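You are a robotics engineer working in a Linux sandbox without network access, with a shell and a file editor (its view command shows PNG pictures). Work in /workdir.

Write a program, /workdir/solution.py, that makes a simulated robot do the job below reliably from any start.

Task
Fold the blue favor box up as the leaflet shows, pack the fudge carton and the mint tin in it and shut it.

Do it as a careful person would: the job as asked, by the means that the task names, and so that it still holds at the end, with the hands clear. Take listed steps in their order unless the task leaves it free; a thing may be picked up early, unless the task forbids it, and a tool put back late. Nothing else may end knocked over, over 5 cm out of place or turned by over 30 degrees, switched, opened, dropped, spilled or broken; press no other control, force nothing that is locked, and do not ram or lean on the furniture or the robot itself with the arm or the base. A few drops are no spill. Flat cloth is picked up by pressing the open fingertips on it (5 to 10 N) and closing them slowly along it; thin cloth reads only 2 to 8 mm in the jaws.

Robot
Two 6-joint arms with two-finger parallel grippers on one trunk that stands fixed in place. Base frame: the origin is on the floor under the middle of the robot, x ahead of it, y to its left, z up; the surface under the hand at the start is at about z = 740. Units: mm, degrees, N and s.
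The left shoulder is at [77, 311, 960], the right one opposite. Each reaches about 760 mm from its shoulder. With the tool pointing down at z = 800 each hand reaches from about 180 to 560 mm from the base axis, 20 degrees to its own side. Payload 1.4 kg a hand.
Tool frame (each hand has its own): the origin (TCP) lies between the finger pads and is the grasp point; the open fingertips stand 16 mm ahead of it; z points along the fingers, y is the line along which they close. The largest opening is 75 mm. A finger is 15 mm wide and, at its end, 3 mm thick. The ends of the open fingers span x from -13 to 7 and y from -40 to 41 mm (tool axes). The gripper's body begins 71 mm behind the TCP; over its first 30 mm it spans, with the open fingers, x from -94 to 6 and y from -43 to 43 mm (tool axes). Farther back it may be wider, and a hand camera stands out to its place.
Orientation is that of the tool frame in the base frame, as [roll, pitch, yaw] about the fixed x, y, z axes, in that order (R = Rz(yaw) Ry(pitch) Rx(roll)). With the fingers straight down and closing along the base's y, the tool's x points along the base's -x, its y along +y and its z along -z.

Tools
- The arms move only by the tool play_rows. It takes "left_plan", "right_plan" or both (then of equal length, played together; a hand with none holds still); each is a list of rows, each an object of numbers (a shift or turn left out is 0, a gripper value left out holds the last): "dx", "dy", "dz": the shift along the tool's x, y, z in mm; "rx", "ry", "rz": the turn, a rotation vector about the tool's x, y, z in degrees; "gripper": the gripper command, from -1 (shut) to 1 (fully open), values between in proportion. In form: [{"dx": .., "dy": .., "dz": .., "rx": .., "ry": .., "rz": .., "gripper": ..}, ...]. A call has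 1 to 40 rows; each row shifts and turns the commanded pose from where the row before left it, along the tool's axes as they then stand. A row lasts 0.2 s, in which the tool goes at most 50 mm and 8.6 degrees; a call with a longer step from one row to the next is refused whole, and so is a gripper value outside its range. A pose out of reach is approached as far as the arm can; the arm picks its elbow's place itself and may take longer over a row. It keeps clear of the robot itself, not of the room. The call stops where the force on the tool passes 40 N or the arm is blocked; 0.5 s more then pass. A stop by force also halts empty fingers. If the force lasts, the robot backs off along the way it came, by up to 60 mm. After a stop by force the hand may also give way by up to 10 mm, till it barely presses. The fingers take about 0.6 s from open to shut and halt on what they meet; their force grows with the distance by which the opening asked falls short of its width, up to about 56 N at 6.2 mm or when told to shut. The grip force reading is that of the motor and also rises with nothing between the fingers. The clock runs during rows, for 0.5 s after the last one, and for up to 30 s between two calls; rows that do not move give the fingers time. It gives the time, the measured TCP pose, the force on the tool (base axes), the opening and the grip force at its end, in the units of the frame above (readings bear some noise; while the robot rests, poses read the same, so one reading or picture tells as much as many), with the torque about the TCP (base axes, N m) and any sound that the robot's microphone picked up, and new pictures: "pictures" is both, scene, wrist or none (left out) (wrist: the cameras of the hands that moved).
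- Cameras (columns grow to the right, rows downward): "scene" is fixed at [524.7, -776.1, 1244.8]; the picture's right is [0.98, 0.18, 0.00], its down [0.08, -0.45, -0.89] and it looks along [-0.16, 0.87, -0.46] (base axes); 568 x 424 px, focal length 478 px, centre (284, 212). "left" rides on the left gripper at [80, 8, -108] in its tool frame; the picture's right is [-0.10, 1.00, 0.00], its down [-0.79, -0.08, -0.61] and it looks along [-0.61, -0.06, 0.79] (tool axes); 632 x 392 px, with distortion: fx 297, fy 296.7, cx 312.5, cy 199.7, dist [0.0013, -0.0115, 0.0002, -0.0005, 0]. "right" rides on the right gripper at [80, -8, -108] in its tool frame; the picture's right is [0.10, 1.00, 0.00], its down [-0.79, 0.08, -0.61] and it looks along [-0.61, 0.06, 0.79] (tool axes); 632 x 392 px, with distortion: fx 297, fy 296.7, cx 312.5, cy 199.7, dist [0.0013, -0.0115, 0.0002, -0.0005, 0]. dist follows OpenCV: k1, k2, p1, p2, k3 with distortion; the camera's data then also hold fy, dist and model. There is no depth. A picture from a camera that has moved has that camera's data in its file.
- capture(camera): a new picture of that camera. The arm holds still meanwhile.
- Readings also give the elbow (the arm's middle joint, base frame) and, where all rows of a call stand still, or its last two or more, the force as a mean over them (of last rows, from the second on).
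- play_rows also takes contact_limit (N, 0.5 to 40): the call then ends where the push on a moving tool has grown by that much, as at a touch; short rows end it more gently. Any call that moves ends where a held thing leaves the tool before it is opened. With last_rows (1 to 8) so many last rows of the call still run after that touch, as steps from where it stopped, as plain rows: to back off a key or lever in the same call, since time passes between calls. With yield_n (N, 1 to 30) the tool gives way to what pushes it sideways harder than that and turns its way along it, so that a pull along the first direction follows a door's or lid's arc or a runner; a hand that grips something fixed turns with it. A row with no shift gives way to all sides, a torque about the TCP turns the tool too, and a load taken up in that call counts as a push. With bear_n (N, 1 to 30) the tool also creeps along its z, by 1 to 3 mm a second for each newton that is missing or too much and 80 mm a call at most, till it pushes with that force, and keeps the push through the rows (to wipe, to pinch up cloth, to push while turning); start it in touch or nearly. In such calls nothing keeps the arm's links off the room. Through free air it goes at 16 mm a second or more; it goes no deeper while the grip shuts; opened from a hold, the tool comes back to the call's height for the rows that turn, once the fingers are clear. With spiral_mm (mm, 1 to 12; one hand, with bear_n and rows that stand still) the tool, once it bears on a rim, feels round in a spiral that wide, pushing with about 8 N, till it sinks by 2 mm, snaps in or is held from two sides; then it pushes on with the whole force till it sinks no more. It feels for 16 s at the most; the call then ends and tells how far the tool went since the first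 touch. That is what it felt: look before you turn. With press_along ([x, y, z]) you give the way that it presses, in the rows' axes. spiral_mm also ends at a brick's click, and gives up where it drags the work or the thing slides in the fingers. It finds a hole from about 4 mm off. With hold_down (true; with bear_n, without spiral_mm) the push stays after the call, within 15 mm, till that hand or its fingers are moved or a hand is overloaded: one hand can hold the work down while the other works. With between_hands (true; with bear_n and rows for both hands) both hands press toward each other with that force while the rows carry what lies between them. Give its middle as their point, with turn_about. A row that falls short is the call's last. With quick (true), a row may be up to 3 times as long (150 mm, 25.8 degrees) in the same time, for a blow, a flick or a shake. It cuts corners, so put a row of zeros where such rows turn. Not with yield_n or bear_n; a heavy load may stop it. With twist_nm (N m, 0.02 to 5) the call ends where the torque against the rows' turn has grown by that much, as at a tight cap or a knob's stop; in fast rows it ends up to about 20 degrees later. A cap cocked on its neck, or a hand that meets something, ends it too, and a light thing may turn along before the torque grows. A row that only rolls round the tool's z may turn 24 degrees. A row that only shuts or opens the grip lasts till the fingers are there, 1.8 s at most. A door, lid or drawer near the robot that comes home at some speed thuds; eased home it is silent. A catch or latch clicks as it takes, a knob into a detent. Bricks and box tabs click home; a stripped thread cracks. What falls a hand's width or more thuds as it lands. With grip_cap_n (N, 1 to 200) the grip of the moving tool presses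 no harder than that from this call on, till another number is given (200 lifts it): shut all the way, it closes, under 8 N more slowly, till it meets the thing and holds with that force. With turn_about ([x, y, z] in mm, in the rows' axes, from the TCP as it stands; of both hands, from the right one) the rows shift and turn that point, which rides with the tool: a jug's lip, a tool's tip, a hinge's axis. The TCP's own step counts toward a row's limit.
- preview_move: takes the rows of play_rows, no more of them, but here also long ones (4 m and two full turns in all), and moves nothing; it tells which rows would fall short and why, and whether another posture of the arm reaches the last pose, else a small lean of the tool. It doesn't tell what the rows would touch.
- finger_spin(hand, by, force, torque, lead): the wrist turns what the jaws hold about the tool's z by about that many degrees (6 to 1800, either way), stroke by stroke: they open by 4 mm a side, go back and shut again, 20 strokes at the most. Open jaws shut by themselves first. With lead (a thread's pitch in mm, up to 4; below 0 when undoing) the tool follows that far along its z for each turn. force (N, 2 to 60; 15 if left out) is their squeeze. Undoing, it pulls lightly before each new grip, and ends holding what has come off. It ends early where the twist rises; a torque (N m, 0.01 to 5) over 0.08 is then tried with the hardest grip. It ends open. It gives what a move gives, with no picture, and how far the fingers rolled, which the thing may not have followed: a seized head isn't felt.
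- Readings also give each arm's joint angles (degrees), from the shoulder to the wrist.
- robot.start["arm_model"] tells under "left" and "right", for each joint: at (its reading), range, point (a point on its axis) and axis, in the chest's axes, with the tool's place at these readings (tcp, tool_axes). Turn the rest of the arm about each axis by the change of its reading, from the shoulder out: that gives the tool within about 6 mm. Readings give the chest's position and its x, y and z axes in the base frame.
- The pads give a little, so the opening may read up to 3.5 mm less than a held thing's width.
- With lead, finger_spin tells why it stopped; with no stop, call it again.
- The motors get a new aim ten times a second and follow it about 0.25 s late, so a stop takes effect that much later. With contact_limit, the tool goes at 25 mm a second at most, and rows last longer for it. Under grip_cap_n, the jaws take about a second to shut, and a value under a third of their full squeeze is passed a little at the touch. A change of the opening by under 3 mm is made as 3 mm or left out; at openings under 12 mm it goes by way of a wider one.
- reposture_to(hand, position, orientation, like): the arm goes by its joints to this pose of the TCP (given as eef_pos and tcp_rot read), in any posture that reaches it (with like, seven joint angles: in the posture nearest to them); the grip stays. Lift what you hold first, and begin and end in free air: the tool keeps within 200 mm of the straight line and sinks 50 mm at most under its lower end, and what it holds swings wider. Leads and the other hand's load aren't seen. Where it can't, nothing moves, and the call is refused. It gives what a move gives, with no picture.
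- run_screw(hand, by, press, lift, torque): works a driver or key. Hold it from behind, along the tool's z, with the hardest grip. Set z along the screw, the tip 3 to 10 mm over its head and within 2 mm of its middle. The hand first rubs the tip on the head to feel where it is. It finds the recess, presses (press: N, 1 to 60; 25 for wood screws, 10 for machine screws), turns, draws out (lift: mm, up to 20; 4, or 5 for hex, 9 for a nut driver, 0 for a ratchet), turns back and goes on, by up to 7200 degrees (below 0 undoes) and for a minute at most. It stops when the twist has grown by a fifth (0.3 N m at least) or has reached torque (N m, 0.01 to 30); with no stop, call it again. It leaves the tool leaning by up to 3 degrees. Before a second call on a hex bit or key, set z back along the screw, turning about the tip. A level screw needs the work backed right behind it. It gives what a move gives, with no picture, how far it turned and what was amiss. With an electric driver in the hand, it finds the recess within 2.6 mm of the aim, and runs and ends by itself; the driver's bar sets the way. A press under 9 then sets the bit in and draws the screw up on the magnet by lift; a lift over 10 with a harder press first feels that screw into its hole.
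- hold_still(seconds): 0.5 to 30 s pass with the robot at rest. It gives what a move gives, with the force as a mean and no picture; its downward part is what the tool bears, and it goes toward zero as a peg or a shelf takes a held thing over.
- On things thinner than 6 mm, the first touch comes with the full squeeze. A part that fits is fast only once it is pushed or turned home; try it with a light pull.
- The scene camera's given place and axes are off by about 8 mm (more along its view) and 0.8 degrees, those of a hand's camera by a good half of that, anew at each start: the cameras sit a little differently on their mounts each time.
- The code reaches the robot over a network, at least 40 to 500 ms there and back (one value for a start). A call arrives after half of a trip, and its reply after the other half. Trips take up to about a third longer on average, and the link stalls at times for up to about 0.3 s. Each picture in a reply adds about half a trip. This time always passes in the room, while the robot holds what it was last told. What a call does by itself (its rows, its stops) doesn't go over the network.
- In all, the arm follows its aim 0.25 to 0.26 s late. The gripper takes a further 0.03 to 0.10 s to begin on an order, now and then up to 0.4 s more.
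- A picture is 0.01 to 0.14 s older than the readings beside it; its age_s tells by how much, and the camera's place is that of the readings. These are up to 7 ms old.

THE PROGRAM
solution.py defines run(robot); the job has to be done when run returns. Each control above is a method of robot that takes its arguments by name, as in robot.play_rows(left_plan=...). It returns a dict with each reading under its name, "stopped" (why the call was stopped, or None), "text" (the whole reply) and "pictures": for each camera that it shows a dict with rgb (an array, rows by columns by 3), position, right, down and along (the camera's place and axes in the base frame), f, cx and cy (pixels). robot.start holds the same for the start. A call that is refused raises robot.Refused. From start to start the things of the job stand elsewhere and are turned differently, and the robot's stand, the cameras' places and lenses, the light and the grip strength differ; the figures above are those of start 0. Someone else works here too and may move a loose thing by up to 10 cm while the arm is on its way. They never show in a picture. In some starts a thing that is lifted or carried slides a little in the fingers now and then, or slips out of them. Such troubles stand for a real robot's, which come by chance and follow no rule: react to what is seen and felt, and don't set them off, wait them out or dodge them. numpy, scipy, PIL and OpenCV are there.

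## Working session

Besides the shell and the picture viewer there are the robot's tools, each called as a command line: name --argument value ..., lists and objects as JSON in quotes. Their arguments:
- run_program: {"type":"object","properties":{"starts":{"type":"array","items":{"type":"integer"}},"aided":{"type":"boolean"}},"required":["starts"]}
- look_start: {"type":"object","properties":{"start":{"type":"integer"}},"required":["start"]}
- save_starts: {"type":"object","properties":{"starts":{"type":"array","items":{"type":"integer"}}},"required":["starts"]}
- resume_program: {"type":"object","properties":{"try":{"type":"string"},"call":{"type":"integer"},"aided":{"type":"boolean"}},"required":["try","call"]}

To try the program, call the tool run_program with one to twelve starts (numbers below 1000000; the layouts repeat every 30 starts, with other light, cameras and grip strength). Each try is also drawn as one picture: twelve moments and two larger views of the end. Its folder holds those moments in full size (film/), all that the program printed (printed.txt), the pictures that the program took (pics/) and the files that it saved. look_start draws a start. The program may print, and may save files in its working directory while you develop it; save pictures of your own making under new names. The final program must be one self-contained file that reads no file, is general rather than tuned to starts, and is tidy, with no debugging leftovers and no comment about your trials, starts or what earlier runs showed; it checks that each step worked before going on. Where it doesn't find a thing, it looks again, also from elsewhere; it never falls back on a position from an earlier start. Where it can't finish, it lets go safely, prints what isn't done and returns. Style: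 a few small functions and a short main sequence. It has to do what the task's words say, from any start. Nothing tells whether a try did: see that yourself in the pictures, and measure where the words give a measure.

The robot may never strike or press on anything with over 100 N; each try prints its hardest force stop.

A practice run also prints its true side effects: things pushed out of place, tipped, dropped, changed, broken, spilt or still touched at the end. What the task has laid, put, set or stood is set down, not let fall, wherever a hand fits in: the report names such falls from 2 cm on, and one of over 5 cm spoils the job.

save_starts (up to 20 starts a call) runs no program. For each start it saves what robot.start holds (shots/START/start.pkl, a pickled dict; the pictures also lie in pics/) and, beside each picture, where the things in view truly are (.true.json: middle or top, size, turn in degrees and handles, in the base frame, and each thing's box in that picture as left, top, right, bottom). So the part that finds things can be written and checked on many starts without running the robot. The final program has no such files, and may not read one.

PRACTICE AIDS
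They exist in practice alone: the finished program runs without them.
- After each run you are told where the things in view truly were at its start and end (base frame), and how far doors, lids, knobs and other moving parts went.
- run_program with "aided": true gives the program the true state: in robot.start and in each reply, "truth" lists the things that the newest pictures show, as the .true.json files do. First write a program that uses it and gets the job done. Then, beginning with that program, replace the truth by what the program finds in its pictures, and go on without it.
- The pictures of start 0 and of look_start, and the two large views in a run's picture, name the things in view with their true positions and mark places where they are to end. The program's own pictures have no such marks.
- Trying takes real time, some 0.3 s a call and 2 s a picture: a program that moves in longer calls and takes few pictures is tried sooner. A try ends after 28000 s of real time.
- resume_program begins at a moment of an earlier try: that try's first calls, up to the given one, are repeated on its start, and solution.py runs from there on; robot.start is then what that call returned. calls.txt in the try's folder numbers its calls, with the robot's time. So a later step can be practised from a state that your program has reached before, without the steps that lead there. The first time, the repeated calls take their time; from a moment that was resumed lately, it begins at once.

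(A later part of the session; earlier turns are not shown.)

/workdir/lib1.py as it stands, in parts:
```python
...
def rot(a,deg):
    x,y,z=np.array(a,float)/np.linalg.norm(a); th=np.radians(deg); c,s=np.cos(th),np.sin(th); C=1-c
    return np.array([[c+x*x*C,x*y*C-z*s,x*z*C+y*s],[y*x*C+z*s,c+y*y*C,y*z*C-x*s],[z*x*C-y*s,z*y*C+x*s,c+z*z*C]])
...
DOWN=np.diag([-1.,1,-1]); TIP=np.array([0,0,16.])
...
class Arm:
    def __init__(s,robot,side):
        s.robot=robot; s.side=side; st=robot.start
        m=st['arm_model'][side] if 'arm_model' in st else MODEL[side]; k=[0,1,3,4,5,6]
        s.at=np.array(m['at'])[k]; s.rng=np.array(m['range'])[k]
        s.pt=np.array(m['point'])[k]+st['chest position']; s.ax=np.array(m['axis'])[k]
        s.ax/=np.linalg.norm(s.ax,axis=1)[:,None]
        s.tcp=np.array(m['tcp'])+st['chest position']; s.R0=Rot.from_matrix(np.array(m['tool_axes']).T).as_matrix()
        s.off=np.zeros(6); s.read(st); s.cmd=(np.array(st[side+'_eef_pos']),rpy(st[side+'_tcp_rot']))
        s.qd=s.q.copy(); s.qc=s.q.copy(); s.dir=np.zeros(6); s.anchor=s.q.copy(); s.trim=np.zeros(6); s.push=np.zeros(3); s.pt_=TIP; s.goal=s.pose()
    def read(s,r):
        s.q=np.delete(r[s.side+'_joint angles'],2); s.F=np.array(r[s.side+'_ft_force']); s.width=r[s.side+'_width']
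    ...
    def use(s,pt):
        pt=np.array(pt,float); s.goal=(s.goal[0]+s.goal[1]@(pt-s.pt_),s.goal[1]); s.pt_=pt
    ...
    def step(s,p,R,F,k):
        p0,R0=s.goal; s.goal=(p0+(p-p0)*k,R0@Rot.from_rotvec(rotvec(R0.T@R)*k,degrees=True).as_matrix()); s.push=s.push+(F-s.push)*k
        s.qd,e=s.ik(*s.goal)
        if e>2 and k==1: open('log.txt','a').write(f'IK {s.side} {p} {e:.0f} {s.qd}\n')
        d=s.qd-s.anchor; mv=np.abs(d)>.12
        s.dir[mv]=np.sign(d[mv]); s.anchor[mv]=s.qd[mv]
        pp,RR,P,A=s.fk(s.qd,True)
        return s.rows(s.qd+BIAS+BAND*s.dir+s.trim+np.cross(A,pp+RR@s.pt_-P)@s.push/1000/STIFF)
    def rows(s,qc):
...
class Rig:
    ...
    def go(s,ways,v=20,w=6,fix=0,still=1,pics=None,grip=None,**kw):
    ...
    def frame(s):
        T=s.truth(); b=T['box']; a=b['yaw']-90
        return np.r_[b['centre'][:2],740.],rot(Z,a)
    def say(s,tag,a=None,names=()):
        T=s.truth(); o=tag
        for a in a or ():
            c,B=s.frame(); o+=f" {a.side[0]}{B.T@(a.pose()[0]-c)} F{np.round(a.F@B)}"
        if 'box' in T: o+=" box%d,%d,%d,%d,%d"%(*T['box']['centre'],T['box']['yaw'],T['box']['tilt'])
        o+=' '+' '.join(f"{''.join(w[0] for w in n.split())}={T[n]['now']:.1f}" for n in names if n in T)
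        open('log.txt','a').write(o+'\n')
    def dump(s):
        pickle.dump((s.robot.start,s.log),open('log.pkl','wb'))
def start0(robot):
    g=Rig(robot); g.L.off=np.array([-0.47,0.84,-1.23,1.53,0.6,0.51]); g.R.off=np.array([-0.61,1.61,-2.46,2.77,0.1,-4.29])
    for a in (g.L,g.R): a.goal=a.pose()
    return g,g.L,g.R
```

run_program --starts '[0]' --aided true

```text
start 0: the program ran to its end; ended at 415 s after 67 calls; force stops 0; side effects: none; picture: runs/025_start0/film.png
truly, at the start (base frame, mm): blue favor box middle [403.0, -22.0, 741.0], turned 106.0 degrees; fudge carton middle [449.0, 230.0, 749.0], turned -125.0 degrees; blue favor box inside top [401.0, -22.0, 743.0], turned 106.0 degrees; mint tin middle [407.0, -253.0, 749.0], turned -165.0 degrees; blue favor box left lid wing middle [264.0, -165.0, 741.0], turned to 0.0 degrees (shut 90.0, open 0.0); blue favor box left back ear middle [349.0, -153.0, 741.0], turned to 0.0 degrees (shut 90.0, open 0.0); blue favor box lid middle [240.0, -67.0, 741.0], turned to -0.0 degrees (shut 90.0, open 0.0); blue favor box back wall middle [319.0, -45.0, 741.0], turned to -0.0 degrees (shut 90.0, open 0.0); blue favor box left side middle [433.0, -130.0, 741.0], turned to -0.0 degrees (shut 90.0, open 0.0); blue favor box lid flap middle [165.0, -88.0, 741.0], turned to -0.0 degrees (shut 90.0, open 0.0); blue favor box right lid wing middle [210.0, 29.0, 741.0], turned to 0.0 degrees (shut 90.0, open 0.0); blue favor box left front ear middle [517.0, -106.0, 741.0], turned to -0.0 degrees (shut 90.0, open 0.0); blue favor box right back ear middle [289.0, 63.0, 741.0], turned to 0.0 degrees (shut 90.0, open 0.0); blue favor box front wall middle [487.0, 1.0, 741.0], turned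 to -0.0 degrees (shut 90.0, open 0.0); blue favor box right side middle [373.0, 86.0, 741.0], turned to -0.0 degrees (shut 90.0, open 0.0); blue favor box wall top middle [515.0, 9.0, 741.0], turned to -0.0 degrees (shut 90.0, open 0.0)
truly, at the end (base frame, mm): blue favor box middle [398.0, -19.0, 742.0], turned 106.0 degrees; fudge carton middle [449.0, 230.0, 749.0], turned -125.0 degrees; blue favor box inside top [396.0, -19.0, 743.0], turned 106.0 degrees; mint tin middle [407.0, -253.0, 749.0], turned -165.0 degrees; blue favor box left side middle [424.0, -110.0, 766.0], turned to 70.5 degrees (shut 90.0, open 0.0); blue favor box left front ear middle [508.0, -86.0, 765.0], turned to 0.0 degrees (shut 90.0, open 0.0); blue favor box left back ear middle [341.0, -134.0, 766.0], turned to 0.0 degrees (shut 90.0, open 0.0); blue favor box front wall middle [482.0, 5.0, 742.0], turned to 0.4 degrees (shut 90.0, open 0.0); blue favor box back wall middle [314.0, -43.0, 742.0], turned to -0.4 degrees (shut 90.0, open 0.0); blue favor box wall top middle [509.0, 13.0, 742.0], turned to -0.0 degrees (shut 90.0, open 0.0); blue favor box inner wall middle [537.0, 21.0, 742.0], turned to -0.0 degrees (shut 90.0, open 0.0); blue favor box left lid wing middle [260.0, -163.0, 742.0], turned to 0.0 degrees (shut 90.0, open 0.0); blue favor box lid middle [235.0, -66.0, 742.0], turned to 0.0 degrees (shut 90.0, open 0.0); blue favor box right side middle [367.0, 89.0, 742.0], turned to 0.7 degrees (shut 90.0, open 0.0); blue favor box right front ear middle [451.0, 113.0, 742.0], turned to 0.5 degrees (shut 90.0, open 0.0); blue favor box right back ear middle [283.0, 65.0, 742.0], turned to 0.1 degrees (shut 90.0, open 0.0)
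truly, parts that move: blue favor box left lid wing turns from 90 (shut) to 0 (open) degrees: 0 at the start, 0 to 0 on the way, 0 at the end; blue favor box left back ear turns from 90 (shut) to 0 (open) degrees: 0 at the start, 0 to 0 on the way, 0 at the end; blue favor box lid turns from 90 (shut) to 0 (open) degrees: -0 at the start, -0.1 to -0 on the way, 0 at the end; blue favor box back wall turns from 90 (shut) to 0 (open) degrees: -0 at the start, -0.9 to 0.2 on the way, -0.4 at the end; blue favor box left side turns from 90 (shut) to 0 (open) degrees: -0 at the start, -0 to 119.4 on the way, 70.5 at the end; blue favor box lid flap turns from 90 (shut) to 0 (open) degrees: -0 at the start, -0 to -0 on the way, -0 at the end; blue favor box right lid wing turns from 90 (shut) to 0 (open) degrees: 0 at the start, 0 to 0 on the way, -0 at the end; blue favor box left front ear turns from 90 (shut) to 0 (open) degrees: -0 at the start, -0 to -0 on the way, 0 at the end
```

```bash
cd /workdir && D=$(ls -d runs/* | tail -1); tail -n +12 $D/log.txt | cut -c1-720
```

```text
Loff l[ -4.8 281.8 120. ] F[ 0. -1. -4.] r[   0.4 -130.4   60.8] F[ 6.  2. -1.] box404,-24,741,105,0 rs=0.1 ls=32.2
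top 90 tilt 1.6 tq [ 0.2 -0.1  0.1] r[  3.2 -88.8  40.8] F[-7. -1.  1.] box399,-17,742,106,1 rs=0.5 ls=87.4
held 5 40.1 r[  3.2 -88.8  40.8] F[-7. -1.  1.] box399,-17,742,106,1 rs=0.5 ls=87.7
free r[   2.3 -122.    77. ] F[ 1.  0. -2.] box399,-22,742,106,0 rs=0.5 ls=49.5
top 90 tilt 0.9 tq [ 0.2 -0.1  0.1] r[  0.8 -87.6  39.9] F[-8. -1.  1.] box395,-17,742,107,0 rs=0.5 ls=88.1
held 15 68.1 r[  0.8 -87.6  39.9] F[-8. -1.  1.] box395,-17,742,107,0 rs=0.5 ls=88.4
free r[   4.  -122.3   75.1] F[-1.  0. -3.] box396,-20,742,106,0 rs=0.5 ls=51.0
top 90 tilt 0.8 tq [ 0.2 -0.1  0.1] r[ -1.4 -87.4  39.3] F[-7. -1.  1.] box396,-14,742,107,0 rs=0.8 ls=88.0
held 40 121.4 r[ -2.4 -87.1  39.3] F[-7. -1.  1.] box397,-14,742,107,0 rs=0.7 ls=88.7
free r[  -0.4 -120.2   78.6] F[-0. -0. -3.] box397,-19,742,106,0 rs=0.7 ls=51.3
top 90 tilt 1.0 tq [ 0.2 -0.1  0.1] r[  0.  -88.5  39.6] F[-7. -2.  0.] box396,-12,742,106,0 rs=0.7 ls=87.9
held 90 225.3 r[ -1.9 -88.   39.6] F[-7. -2.  0.] box398,-12,742,106,0 rs=0.7 ls=88.9
free r[  -0.9 -119.1   76.5] F[-1. -1. -3.] box399,-17,742,106,0 rs=0.7 ls=51.4
top 120 tilt -29.1 tq [ 0.2 -0.   0. ] r[ -3.5 -66.5  34.5] F[-9. -5.  2.] box403,-12,742,106,0 rs=0.9 ls=118.1
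held 0 238.9 r[ -3.5 -66.5  34.5] F[-9. -5.  2.] box403,-12,742,106,0 rs=0.9 ls=118.1
free r[ -0.  -88.5  81.1] F[-0. -0. -3.] box398,-15,742,106,0 rs=0.8 ls=61.5
top 120 tilt -29.1 tq [ 0.2 -0.   0.1] r[ -3.7 -65.7  34.4] F[-10.  -5.   2.] box402,-11,742,106,0 rs=0.8 ls=118.4
held 30 283.9 r[ -3.7 -65.7  34.4] F[-10.  -5.   2.] box402,-11,741,106,0 rs=0.8 ls=118.9
free r[  0.8 -84.5  83.7] F[-0.  0. -3.] box399,-17,742,106,0 rs=0.8 ls=70.2
top 120 tilt -29.2 tq [ 0.2 -0.   0. ] r[ -1.7 -66.3  35.5] F[-8. -4.  1.] box401,-13,742,106,0 rs=0.8 ls=118.5
held 90 388.5 r[ -1.7 -66.3  35.5] F[-8. -4.  1.] box401,-13,741,106,0 rs=0.7 ls=119.4
free r[  2.  -85.7  82.2] F[-1.  0. -3.] box398,-19,742,106,0 rs=0.7 ls=70.5
20s r[  2.  -85.7  82.2] F[-1.  0. -3.] box398,-19,742,106,0 rs=0.7 ls=70.5
```

```bash
cd /workdir
python3 - <<'EOF'
s=open('lib1.py').read()
s=s.replace("np.cross(A,pp+RR@s.pt_-P)","np.cross(A,pp+RR@(s.pt_+s.lever)-P)").replace("s.pt_=TIP;","s.pt_=TIP; s.lever=np.zeros(3);")
open('lib1.py','w').write(s)
EOF
cat > body.py <<'EOF'
def run(robot):
    g,L,R=start0(robot)
    N=['right side','left side']
    for a,s in ((R,-1),(L,1)):
        c,B=g.frame(); W=lambda u,v,z:c+B@[u,v,z]
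        RR=lambda t:B@rot(Z,-s*5)@rot(X,-s*t)@rot(Y,3)@DOWN
        a.use([-6,s*37.5,16]); a.lever=np.zeros(3)
        g.go({a:[(W(0,s*150,100),RR(6)),(W(0,s*150,25),RR(6))]},v=40,w=8,grip={a:75})
        g.go({a:[(W(0,s*150,0),RR(6),-2*Z),(W(0,s*135,0),RR(6),-2*Z-s*B@Y*2)]},v=6); g.say('touch',[a],N)
        a.use([-6,0,16]); a.lever=np.array([0,-s*34,0])
        def way(ang,n=14):
            p1=np.array([60.,3]); p2=np.array([83.8+51.3*np.cos(np.radians(ang)),51.3*np.sin(np.radians(ang))]); m=(p1+p2)/2; d=p2-p1
            return (W(0,s*m[0],m[1]),RR(-np.degrees(np.arctan2(d[1],d[0]))),-n*Z)
        g.go({a:[way(-1)]},still=2); g.say('press',[a],N)
        g.go({a:[way(-1)]},still=5,grip={a:0},grip_cap_n=8); g.say(f'shut {a.width} {g.last[a.side+"_gripper_force"]}',[a],N)
        for ang in (8,16,24,32,40,50):
            g.go({a:[way(ang)]},w=3,still=0); g.say(f'arc {ang} {a.width} {g.last[a.side+"_gripper_force"]}',[a],N)
        a.lever=np.zeros(3)
        g.go({a:[(W(0,s*95,12),RR(-15),-2*Z),(W(0,s*84,6),RR(0),-2*Z)]},w=4,v=5,still=4,pics='scene'); g.say(f'up {a.width}',[a],N)
        g.go({a:[(W(0,s*84,6),RR(0))]},grip={a:60},still=3,grip_cap_n=200)
        g.go({a:[(W(0,s*94,80),RR(0)),(W(0,s*280,100),RR(0))]}); g.say('free',[a],N)
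    g.dump()
EOF
cat lib1.py body.py > solution.py
```

```text
(no output)
```

run_program --starts '[0]' --aided true

```text
start 0: the program ran to its end; ended at 60 s after 26 calls; force stops 1, the hardest at 40 N; side effects: none; picture: runs/026_start0/film.png
truly, at the start (base frame, mm): blue favor box middle [403.0, -22.0, 741.0], turned 106.0 degrees; fudge carton middle [449.0, 230.0, 749.0], turned -125.0 degrees; blue favor box inside top [401.0, -22.0, 743.0], turned 106.0 degrees; mint tin middle [407.0, -253.0, 749.0], turned -165.0 degrees; blue favor box left lid wing middle [264.0, -165.0, 741.0], turned to 0.0 degrees (shut 90.0, open 0.0); blue favor box left back ear middle [349.0, -153.0, 741.0], turned to 0.0 degrees (shut 90.0, open 0.0); blue favor box lid middle [240.0, -67.0, 741.0], turned to -0.0 degrees (shut 90.0, open 0.0); blue favor box back wall middle [319.0, -45.0, 741.0], turned to -0.0 degrees (shut 90.0, open 0.0); blue favor box left side middle [433.0, -130.0, 741.0], turned to -0.0 degrees (shut 90.0, open 0.0); blue favor box lid flap middle [165.0, -88.0, 741.0], turned to -0.0 degrees (shut 90.0, open 0.0); blue favor box right lid wing middle [210.0, 29.0, 741.0], turned to 0.0 degrees (shut 90.0, open 0.0); blue favor box left front ear middle [517.0, -106.0, 741.0], turned to -0.0 degrees (shut 90.0, open 0.0); blue favor box right back ear middle [289.0, 63.0, 741.0], turned to 0.0 degrees (shut 90.0, open 0.0); blue favor box front wall middle [487.0, 1.0, 741.0], turned to -0.0 degrees (shut 90.0, open 0.0); blue favor box right side middle [373.0, 86.0, 741.0], turned to -0.0 degrees (shut 90.0, open 0.0); blue favor box wall top middle [515.0, 9.0, 741.0], turned to -0.0 degrees (shut 90.0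, open 0.0)
truly, at the end (base frame, mm): blue favor box middle [413.0, -35.0, 741.0], turned 105.0 degrees; fudge carton middle [449.0, 230.0, 749.0], turned -125.0 degrees; blue favor box inside top [411.0, -35.0, 743.0], turned 105.0 degrees; mint tin middle [407.0, -253.0, 749.0], turned -165.0 degrees; blue favor box left side middle [441.0, -143.0, 742.0], turned to 0.1 degrees (shut 90.0, open 0.0); blue favor box right side middle [385.0, 74.0, 742.0], turned to 0.7 degrees (shut 90.0, open 0.0); blue favor box left front ear middle [526.0, -121.0, 742.0], turned to 0.1 degrees (shut 90.0, open 0.0); blue favor box left back ear middle [357.0, -165.0, 742.0], turned to 0.1 degrees (shut 90.0, open 0.0); blue favor box right back ear middle [301.0, 52.0, 742.0], turned to 0.1 degrees (shut 90.0, open 0.0); blue favor box right front ear middle [469.0, 96.0, 742.0], turned to 0.2 degrees (shut 90.0, open 0.0); blue favor box right lid wing middle [221.0, 19.0, 742.0], turned to 0.1 degrees (shut 90.0, open 0.0); blue favor box left lid wing middle [272.0, -176.0, 742.0], turned to 0.0 degrees (shut 90.0, open 0.0); blue favor box front wall middle [497.0, -13.0, 742.0], turned to 0.1 degrees (shut 90.0, open 0.0); blue favor box back wall middle [329.0, -57.0, 742.0], turned to 0.0 degrees (shut 90.0, open 0.0); blue favor box wall top middle [525.0, -5.0, 742.0], turned to 0.0 degrees (shut 90.0, open 0.0); blue favor box inner wall middle [553.0, 2.0, 742.0], turned to 0.0 degrees (shut 90.0, open 0.0)
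truly, parts that move: blue favor box left lid wing turns from 90 (shut) to 0 (open) degrees: 0 at the start, 0 to 0 on the way, 0 at the end; blue favor box left back ear turns from 90 (shut) to 0 (open) degrees: 0 at the start, 0 to 0.1 on the way, 0.1 at the end; blue favor box lid turns from 90 (shut) to 0 (open) degrees: -0 at the start, -0.1 to -0 on the way, -0 at the end; blue favor box back wall turns from 90 (shut) to 0 (open) degrees: -0 at the start, -0 to 0.1 on the way, 0 at the end; blue favor box left side turns from 90 (shut) to 0 (open) degrees: -0 at the start, -0 to 6.9 on the way, 0.1 at the end; blue favor box lid flap turns from 90 (shut) to 0 (open) degrees: -0 at the start, -0 to -0 on the way, -0 at the end; blue favor box right lid wing turns from 90 (shut) to 0 (open) degrees: 0 at the start, 0 to 0.1 on the way, 0.1 at the end; blue favor box left front ear turns from 90 (shut) to 0 (open) degrees: -0 at the start, -0 to 0.1 on the way, 0.1 at the end
```

```bash
cd /workdir && D=$(ls -d runs/* | tail -1); cat $D/log.txt | cut -c1-720
```

```text
touch r[   1.4 -137.3   -2.6] F[-2. -4.  4.] box403,-22,741,106,0 rs=-0.0 ls=-0.0
press r[  -2.8 -103.3   -4.2] F[-2. -0. 13.] box403,-22,741,106,0 rs=0.0 ls=0.0
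shut 70.8 7.4 r[  -2.9 -102.8   -4.1] F[-4. -1. 14.] box403,-22,741,106,0 rs=0.0 ls=0.2
arc 8 70.6 6.3 r[  -1.5 -101.9   -0.9] F[-6. -3. 14.] box403,-22,741,105,0 rs=0.0 ls=6.9
arc 16 59.5 0.0 r[ -3.2 -99.8   3. ] F[-5. -3. 12.] box403,-22,741,106,0 rs=0.0 ls=0.1
arc 24 37.2 0.0 r[ -3.5 -88.7   3.1] F[-4. -1. 13.] box406,-27,741,105,0 rs=0.0 ls=0.1
arc 32 7.6 0.1 r[ -5.2 -76.8   0.4] F[-3.  0.  8.] box409,-34,741,105,0 rs=0.0 ls=0.1
arc 40 0.0 0.0 r[ -5.5 -71.7  -0.8] F[-8. -3.  9.] box410,-37,741,104,0 rs=0.0 ls=0.1
arc 50 0.0 0.1 r[ -6.5 -69.7  -0.5] F[-6. -4.  9.] box410,-37,741,104,0 rs=0.0 ls=0.1
up 0.0 r[ -2.6 -75.    1.2] F[7. 1. 0.] box410,-38,741,104,0 rs=0.0 ls=0.1
free r[   3.1 -272.7  100.7] F[-10.   2.  -1.] box407,-31,741,105,0 rs=0.0 ls=0.0
touch l[ -5.2 145.   -0.2] F[-1.  7.  5.] box407,-31,741,105,0 rs=0.0 ls=0.0
press l[ -8.1 110.    0.2] F[-2.  5. 16.] box407,-31,741,105,0 rs=0.1 ls=0.0
shut 64.0 6.3 l[ -8.7 104.5  -0.4] F[-2.  3. 16.] box407,-29,741,105,0 rs=0.2 ls=0.1
arc 8 50.3 0.0 l[-9.3 98.1  2.7] F[-3.  3. 14.] box407,-27,741,105,0 rs=0.7 ls=0.1
arc 16 32.1 0.0 l[-10.   89.6   3.9] F[-3.  3. 14.] box408,-23,741,105,0 rs=0.7 ls=0.1
arc 24 0.0 23.7 l[-10.7  75.6   1.7] F[-2. -1. 10.] box408,-13,741,105,0 rs=0.7 ls=0.1
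arc 32 0.0 23.9 l[-11.7  74.8   1.6] F[-5.  4. 11.] box408,-13,741,105,0 rs=0.7 ls=0.1
IK left [383.3  57.4 758. ] 10 [ 39.4  72.4  42.3  84.  103.4  51.8]
arc 40 0.0 23.6 l[-12.3  75.1   1.9] F[-5.  6. 12.] box408,-13,741,105,0 rs=0.7 ls=0.1
IK left [384.1  54.4 761.1] 74 [ 41.1  93.8  14.   84.  106.9  55.3]
STOP stopped in row 3 (left hand): the force on the tool passed its limit at 40 N (the readings are from after the stop); the commanded pose is now the measured one
arc 50 0.0 0.1 l[-13.1  75.6   5.3] F[ 5. -7.  2.] box415,-16,741,105,0 rs=0.7 ls=0.1
up 0.0 l[-13.3  78.3   3.7] F[ 5. -4.  3.] box407,-8,741,106,0 rs=0.7 ls=0.1
free l[ -8.  286.1  96.3] F[ 3. -2. -1.] box413,-35,741,105,0 rs=0.7 ls=0.1
```

```bash
cd /workdir && ls && cat lib1.py
```

```text
body.py
cal0.py
cal1.py
fit0.py
kin.py
lib0.py
lib1.py
mont.py
pics
runs
shots
solution.py
start0
t.py
t2.py
v
import numpy as np, cv2, pickle
from scipy.spatial.transform import Rotation as Rot
np.set_printoptions(precision=1, suppress=True, linewidth=200)
X,Y,Z=np.eye(3)
def rpy(a): return Rot.from_euler('xyz', a, degrees=True).as_matrix()
def rot(a,deg):
    x,y,z=np.array(a,float)/np.linalg.norm(a); th=np.radians(deg); c,s=np.cos(th),np.sin(th); C=1-c
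    return np.array([[c+x*x*C,x*y*C-z*s,x*z*C+y*s],[y*x*C+z*s,c+y*y*C,y*z*C-x*s],[z*x*C-y*s,z*y*C+x*s,c+z*z*C]])
def rotvec(R): return Rot.from_matrix(R).as_rotvec(degrees=True)
DOWN=np.diag([-1.,1,-1]); TIP=np.array([0,0,16.])
STIFF=np.radians([80,80,80,10,10,10]); BAND=np.array([.35,1.5,1.05,1.5,1.2,.8]); BIAS=np.array([0,0,.1,-.5,0,0])
class Arm:
    def __init__(s,robot,side):
        s.robot=robot; s.side=side; st=robot.start
        m=st['arm_model'][side] if 'arm_model' in st else MODEL[side]; k=[0,1,3,4,5,6]
        s.at=np.array(m['at'])[k]; s.rng=np.array(m['range'])[k]
        s.pt=np.array(m['point'])[k]+st['chest position']; s.ax=np.array(m['axis'])[k]
        s.ax/=np.linalg.norm(s.ax,axis=1)[:,None]
        s.tcp=np.array(m['tcp'])+st['chest position']; s.R0=Rot.from_matrix(np.array(m['tool_axes']).T).as_matrix()
        s.off=np.zeros(6); s.read(st); s.cmd=(np.array(st[side+'_eef_pos']),rpy(st[side+'_tcp_rot']))
        s.qd=s.q.copy(); s.qc=s.q.copy(); s.dir=np.zeros(6); s.anchor=s.q.copy(); s.trim=np.zeros(6); s.push=np.zeros(3); s.pt_=TIP; s.lever=np.zeros(3); s.goal=s.pose()
    def read(s,r):
        s.q=np.delete(r[s.side+'_joint angles'],2); s.F=np.array(r[s.side+'_ft_force']); s.width=r[s.side+'_width']
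    def fk(s,q,full=False):
        R=np.eye(3); t=np.zeros(3); P=[];A=[]
        for i in range(6):
            P.append(R@s.pt[i]+t); A.append(R@s.ax[i]); Q=rot(s.ax[i],q[i]-s.at[i])
            t=t+R@(s.pt[i]-Q@s.pt[i]); R=R@Q
        return (R@s.tcp+t,R@s.R0,np.array(P),np.array(A)) if full else (R@s.tcp+t,R@s.R0)
    def pose(s,q=None):
        p,R=s.fk((s.q if q is None else q)+s.off); return p+R@s.pt_,R
    def ik(s,p,R,q0=None):
        q=np.array(s.qd if q0 is None else q0,float)+s.off; p=p-R@s.pt_
        for _ in range(40):
            pp,RR,P,A=s.fk(q,True); e=np.r_[(p-pp)/200,np.radians(rotvec(R@RR.T))]
            if np.linalg.norm(e)<2e-4: break
            J=np.vstack([np.cross(A,pp-P).T/200,A.T]); d=J.T@np.linalg.solve(J@J.T+1e-3*np.eye(6),e)
            q=np.clip(q+np.degrees(d)*min(1,0.5/max(1e-9,np.abs(d).max())),s.rng[:,0]+s.off+[5,5,12,4,4,3],s.rng[:,1]+s.off-4)
        return q-s.off,np.linalg.norm(e)*200
    def use(s,pt):
        pt=np.array(pt,float); s.goal=(s.goal[0]+s.goal[1]@(pt-s.pt_),s.goal[1]); s.pt_=pt
    def steps(s,p,R,F,v,w):
        return int(max(1,np.ceil(np.linalg.norm(p-s.goal[0])/v),np.ceil(np.linalg.norm(rotvec(s.goal[1].T@R))/w),np.ceil(np.linalg.norm(F-s.push)/3)))
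    def step(s,p,R,F,k):
        p0,R0=s.goal; s.goal=(p0+(p-p0)*k,R0@Rot.from_rotvec(rotvec(R0.T@R)*k,degrees=True).as_matrix()); s.push=s.push+(F-s.push)*k
        s.qd,e=s.ik(*s.goal)
        if e>2 and k==1: open('log.txt','a').write(f'IK {s.side} {p} {e:.0f} {s.qd}\n')
        d=s.qd-s.anchor; mv=np.abs(d)>.12
        s.dir[mv]=np.sign(d[mv]); s.anchor[mv]=s.qd[mv]
        pp,RR,P,A=s.fk(s.qd,True)
        return s.rows(s.qd+BIAS+BAND*s.dir+s.trim+np.cross(A,pp+RR@(s.pt_+s.lever)-P)@s.push/1000/STIFF)
    def rows(s,qc):
        s.qc=qc=np.clip(qc,s.rng[:,0]+1,s.rng[:,1]-1); p,R=s.fk(qc); p0,R0=s.cmd; rv=rotvec(R0.T@R)
        mm,deg=49,8.5
        n=int(max(1,np.ceil(np.linalg.norm(p-p0)/mm),np.ceil(np.linalg.norm(rv)/deg))); out=[]
        for i in range(n):
            l=(R0@Rot.from_rotvec(rv*i/n,degrees=True).as_matrix()).T@(p-p0)/n
            out.append(dict(zip(('dx','dy','dz','rx','ry','rz'),map(float,np.r_[l,rv/n]))))
        s.cmd=(p,R); return out
    def nudge(s,tol=.15):
        e=s.qd-s.q; qc=s.qc.copy()
        for j in range(6):
            if abs(e[j])>tol*(1,1,1,2,2,4)[j]:
                if np.sign(e[j])==s.dir[j]: qc[j]+=e[j]
                else: s.dir[j]=np.sign(e[j]); qc[j]=s.qd[j]+BIAS[j]+BAND[j]*s.dir[j]*.9
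        s.anchor=s.qd.copy(); return s.rows(qc)
class Rig:
    def __init__(s,robot):
        s.robot=robot; s.L=Arm(robot,'left'); s.R=Arm(robot,'right'); s.last=robot.start; s.log=[]
    def play(s,plans,grip=None,still=0,pics=None,**kw):
        n=max(map(len,plans.values()))+still
        P={a.side+'_plan':rows+[{'dx':0.} for _ in range(n-len(rows))] for a,rows in plans.items()}
        for a,w in (grip or {}).items(): P[a.side+'_plan'][0]['gripper']=float(w/37.5-1)
        for i in range(0,n,40):
            s.last=s.robot.play_rows(**{k:r[i:i+40] for k,r in P.items()},**({'pictures':pics} if pics and i+40>=n else {}),**kw)
            if s.last['stopped']:
                open('log.txt','a').write('STOP '+s.last['stopped']+'\n')
                for a in plans:
                    a.read(s.last); a.cmd=(np.array(s.last[a.side+'_eef_pos']),rpy(s.last[a.side+'_tcp_rot'])); a.goal=a.pose(); a.qd=a.q.copy(); a.anchor=a.q.copy(); a.push=np.zeros(3)
                break
        s.L.read(s.last); s.R.read(s.last)
        s.log.append(dict(r=s.last,qc=(s.L.qc,s.R.qc),qd=(s.L.qd,s.R.qd)))
        return s.last
    def go(s,ways,v=20,w=6,fix=0,still=1,pics=None,grip=None,**kw):
        P={a:[] for a in ways}
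        for i in range(max(map(len,ways.values()))):
            now={a:(np.array(y[i][0],float),y[i][1],np.array(y[i][2] if len(y[i])>2 else [0,0,0.])) for a,y in ways.items() if i<len(y)}
            n=max(a.steps(*x,v,w) for a,x in now.items())
            for j in range(n):
                for a,x in now.items(): P[a]+=a.step(*x,1/(n-j))
                m=max(map(len,P.values()))
                for r in P.values(): r+=[{'dx':0.} for _ in range(m-len(r))]
        s.play(P,grip,still,None if fix else pics,**kw)
        for i in range(fix): s.play({a:a.nudge() for a in ways},still=1,pics=pics if i==fix-1 else None)
    def truth(s): return {t['name'].replace('blue favor box','').strip() or 'box':t for t in s.last.get('truth',[])}
    def frame(s):
        T=s.truth(); b=T['box']; a=b['yaw']-90
        return np.r_[b['centre'][:2],740.],rot(Z,a)
    def say(s,tag,a=None,names=()):
        T=s.truth(); o=tag
        for a in a or ():
            c,B=s.frame(); o+=f" {a.side[0]}{B.T@(a.pose()[0]-c)} F{np.round(a.F@B)}"
        if 'box' in T: o+=" box%d,%d,%d,%d,%d"%(*T['box']['centre'],T['box']['yaw'],T['box']['tilt'])
        o+=' '+' '.join(f"{''.join(w[0] for w in n.split())}={T[n]['now']:.1f}" for n in names if n in T)
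        open('log.txt','a').write(o+'\n')
    def dump(s):
        pickle.dump((s.robot.start,s.log),open('log.pkl','wb'))
def start0(robot):
    g=Rig(robot); g.L.off=np.array([-0.47,0.84,-1.23,1.53,0.6,0.51]); g.R.off=np.array([-0.61,1.61,-2.46,2.77,0.1,-4.29])
    for a in (g.L,g.R): a.goal=a.pose()
    return g,g.L,g.R
```

```bash
cd /workdir && cat fit0.py && sed -n '/^def run/,$p' runs/023_start0/solution.py && cat cal1.py
```

```text
import numpy as np, cv2
from scipy.spatial.transform import Rotation as Rot
from scipy.ndimage import map_coordinates
HALF=[(168,0),(168,30),(171,33),(171,64),(168,67),(168,82),(119.6,82),(118,88.5),(118,126),(100,136),(58,136),(58,137.8),(-58,137.8),(-58,136),(-98,136),(-116,126),(-116,88.5),(-115,84),(-125,100),(-145,116),(-168,127),(-203,127),(-218,84),(-225.6,79),(-270,66),(-270,0)]
def outline(half=HALF,step=4):
    P=np.array(half+[(u,-v) for u,v in half[::-1][1:-1]],float); S=[];N=[];I=[]
    for i,(a,b) in enumerate(zip(P,np.roll(P,-1,0))):
        L=np.linalg.norm(b-a)
        if L<6: continue
        t=np.linspace(2.5,L-2.5,max(1,int(L/step)))/L
        S+=list(a+t[:,None]*(b-a)); N+=[np.array([b[1]-a[1],a[0]-b[0]])/L]*len(t); I+=[i]*len(t)
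    return np.array(S),np.array(N),np.array(I)
def camT(c):
    return Rot.from_matrix(np.array([c['right'],c['down'],c['along']]).T).as_matrix(),np.array(c['position'],float)
def proj(c,R,t,P):
    d=(P-t)@R; z=np.maximum(d[...,2],1e-3); x=d[...,0]/z; y=d[...,1]/z
    if 'dist' in c:
        k1,k2,p1,p2,k3=c['dist']; r2=np.minimum(x*x+y*y,2.5); s=1+k1*r2+k2*r2*r2+k3*r2**3
        x,y=x*s+2*p1*x*y+p2*(r2+2*x*x),y*s+p1*(r2+2*y*y)+2*p2*x*y
    return np.stack([c['f']*x+c['cx'],c.get('fy',c['f'])*y+c['cy']],-1)
def blue(rgb):
    f=rgb.astype(np.float32); return (f[...,2]-f[...,0])/(f[...,2]+f[...,0]+30)
def fit(c,box,half=HALF,ranges=(30,20,12,8,5,3,3),prior=(30,0.1)):
    R,t=camT(c); R0,t0=R.copy(),t.copy()
    f=cv2.GaussianBlur(c['rgb'].astype(np.float32),(0,0),0.6); B=blue(f); D=f[...,2]-f[...,0]
    S,N,I=outline(half); a=box[2]; M=np.array([[np.cos(a),-np.sin(a)],[np.sin(a),np.cos(a)]])
    S=S@M.T+box[:2]; N=N@M.T
    for rg in ranges:
        z=np.where(((t[:2]-S)*N).sum(1)>0,740.,743.); P=np.c_[S,z]
        p=proj(c,R,t,P); tg=proj(c,R,t,P+np.c_[-N[:,1],N[:,0],0*z])-p; n=np.c_[tg[:,1],-tg[:,0]]; n/=np.linalg.norm(n,axis=1)[:,None]+1e-9
        n*=np.sign(((proj(c,R,t,P+np.c_[N,0*z])-p)*n).sum(1))[:,None]
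        s=np.arange(-rg-3,rg+3.1,.5); q=p[:,None]+s[None,:,None]*n[:,None]
        b=map_coordinates(B,[q[...,1],q[...,0]],order=1,cval=np.nan); d=map_coordinates(D,[q[...,1],q[...,0]],order=1,cval=np.nan)
        good=(b[:,:-12]>0.2)&(b[:,12:]<-0.05)
        g=np.where(good,np.nan_to_num(d[:,4:-8]-d[:,8:-4]),0); k=g.argmax(1); ok=g.max(1)>10
        i=np.arange(len(k)); km=np.clip(k,1,g.shape[1]-2); den=g[i,km-1]-2*g[i,km]+g[i,km+1]
        off=s[6:-6][k]+np.clip(0.5*0.5*(g[i,km-1]-g[i,km+1])/np.where(den<0,den,-1e9),-.3,.3)
        tgt=p+off[:,None]*n
        for _ in range(4):
            def res(x): return ((proj(c,Rot.from_rotvec(x[3:]).as_matrix()@R,t+x[:3],P[ok])-tgt[ok])*n[ok]).sum(1)
            r=res(np.zeros(6)); J=np.stack([(res(np.eye(6)[j]*1e-4)-r)/1e-4 for j in range(6)],1)
            w=1/(1+(r/(rg/4))**2); W=np.diag(1/np.repeat(prior,3)**2)*max(1,rg/3)**2*4
            x0=np.r_[t-t0,Rot.from_matrix(R@R0.T).as_rotvec()]
            x=-np.linalg.solve(J.T@(J*w[:,None])+W,J.T@(w*r)+W@x0)
            R=Rot.from_rotvec(x[3:]).as_matrix()@R; t=t+x[:3]
    return R,t,ok.sum(),np.median(np.abs(r)) if len(r) else 9,(I[ok],r,P[ok],N[ok])
def run(robot):
    g,L,R=start0(robot)
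    c,B=g.frame(); W=lambda u,v,z:c+B@[u,v,z]
    N=['right side','left side']; S=[L,R]
    RL=B@rot(X,-35)@DOWN; RR=lambda t:B@rot(Z,5)@rot(X,t)@rot(Y,3)@DOWN
    R.use([-6,-22,16])
    arc=lambda a,r=51.3:W(0,-86.5-r*np.cos(np.radians(a)),r*np.sin(np.radians(a)))
    def frc(a,n):
        t=2+min(3,a/7); a=np.radians(a); return B@[0,n*np.cos(a)+t*np.sin(a),t*np.cos(a)-n*np.sin(a)]
    g.go({L:[(W(0,50,100),RL),(W(0,50,25),RL)],R:[(W(0,-155,100),RR(6)),(W(0,-155,25),RR(6))]},v=40,w=8,grip={L:0,R:44})
    g.go({L:[(W(0,50,4),RL),(W(0,50,4),RL,-14*Z)],R:[(W(0,-155,0),RR(6),-2*Z)]},v=8); g.say('down',S,N)
    g.go({R:[(arc(0),RR(6),-2*Z+B@Y*2),(arc(0),RR(6),-2*Z+B@Y*9)]},v=5); g.say('in',S,N)
    for a in (8,16,24,32,40,48,56):
        g.go({R:[(arc(a),RR(6-a*.45),frc(a,9))]},v=10,still=0); g.say(f'arc {a}',S,N)
    g.go({R:[(arc(56,55),RR(-15)),(arc(56,80),RR(0))]},v=10,pics='both'); g.say('off',S,N)
    g.last=robot.hold_still(seconds=3); g.say('3s',S,N)
    g.go({L:[(W(0,50,4),RL),(W(0,70,70),RL)]},v=10); g.say('Loff',S,N)
    g.dump()
import pickle,sys,types
from fit0 import *
exec(open('lib1.py').read())
from scipy.optimize import least_squares
np.set_printoptions(precision=2,suppress=True,linewidth=200)
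st,log=pickle.load(open(sys.argv[1],'rb'))
rb=types.SimpleNamespace(start=st)
box=np.array([403,-22,np.radians(15.6)])
for side in('left','right'):
    A=Arm(rb,side); D=[]
    for e in log:
        r=e['r']
        if side in (r.get('pictures') or {}):
            c=r['pictures'][side]; R,t,n,m,_=fit(c,box); R0,t0=camT(c); q=np.delete(r[side+'_joint angles'],2)
            p,Rt=A.fk(q); D.append((q,Rt.T@(t0-p),Rt.T@R0,t,R)) 
    def res(x):
        o=[]
        for q,ct,cR,t,R in D:
            p,Rt=A.fk(q+x[:6]); Q=Rot.from_rotvec(x[15:],degrees=True).as_matrix(); p=Q@(p-A.pt[0])+A.pt[0]+x[12:15]; Rt=Q@Rt; o+=list((p+Rt@(ct+x[6:9])-t)/2)+list(rotvec(Rt@Rot.from_rotvec(x[9:12],degrees=True).as_matrix()@cR@R.T)/.4)
        tp={'left':[(229.9,162.4),(403.4,148.4)],'right':[(240.6,155.9),(399.1,169.1)]}[side]
        o2=(proj(c,Rot.from_rotvec(x[9:12],degrees=True).as_matrix()@cR,ct+x[6:9],np.array([[6.5,-38.7,16],[6.5,38.7,16]]))-tp).ravel()/.5
        return np.r_[o,o2,x/[3,3,3,4,4,4,3,3,3,.4,.4,.4,.1,.1,.1,.01,.01,.01]]
    s=least_squares(res,np.zeros(18)); print(s.x, (s.fun[:-22].reshape(-1,6)*[2,2,2,.4,.4,.4]).std(0))
    c=[e['r']['pictures'][side] for e in log if side in (e['r'].get('pictures') or {})][2]
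    q,ct,cR,t,R=D[0]; im=cv2.resize(c['rgb'][100:260,200:440,::-1],None,fx=4,fy=4,interpolation=cv2.INTER_CUBIC)
    for (tt,RR,col) in ((ct,cR,(0,0,255)),(ct+s.x[6:9],Rot.from_rotvec(s.x[9:12],degrees=True).as_matrix()@cR,(0,255,0))):
        for p in proj(c,RR,tt,np.array([[7,37.5,16],[7,-37.5,16],[-7,37.5,16],[-7,-37.5,16.]])): cv2.circle(im,tuple(((p-[200,100]+.5)*4).astype(int)),3,col,-1)
    cv2.imwrite(f'v/{side}.png',im)
```

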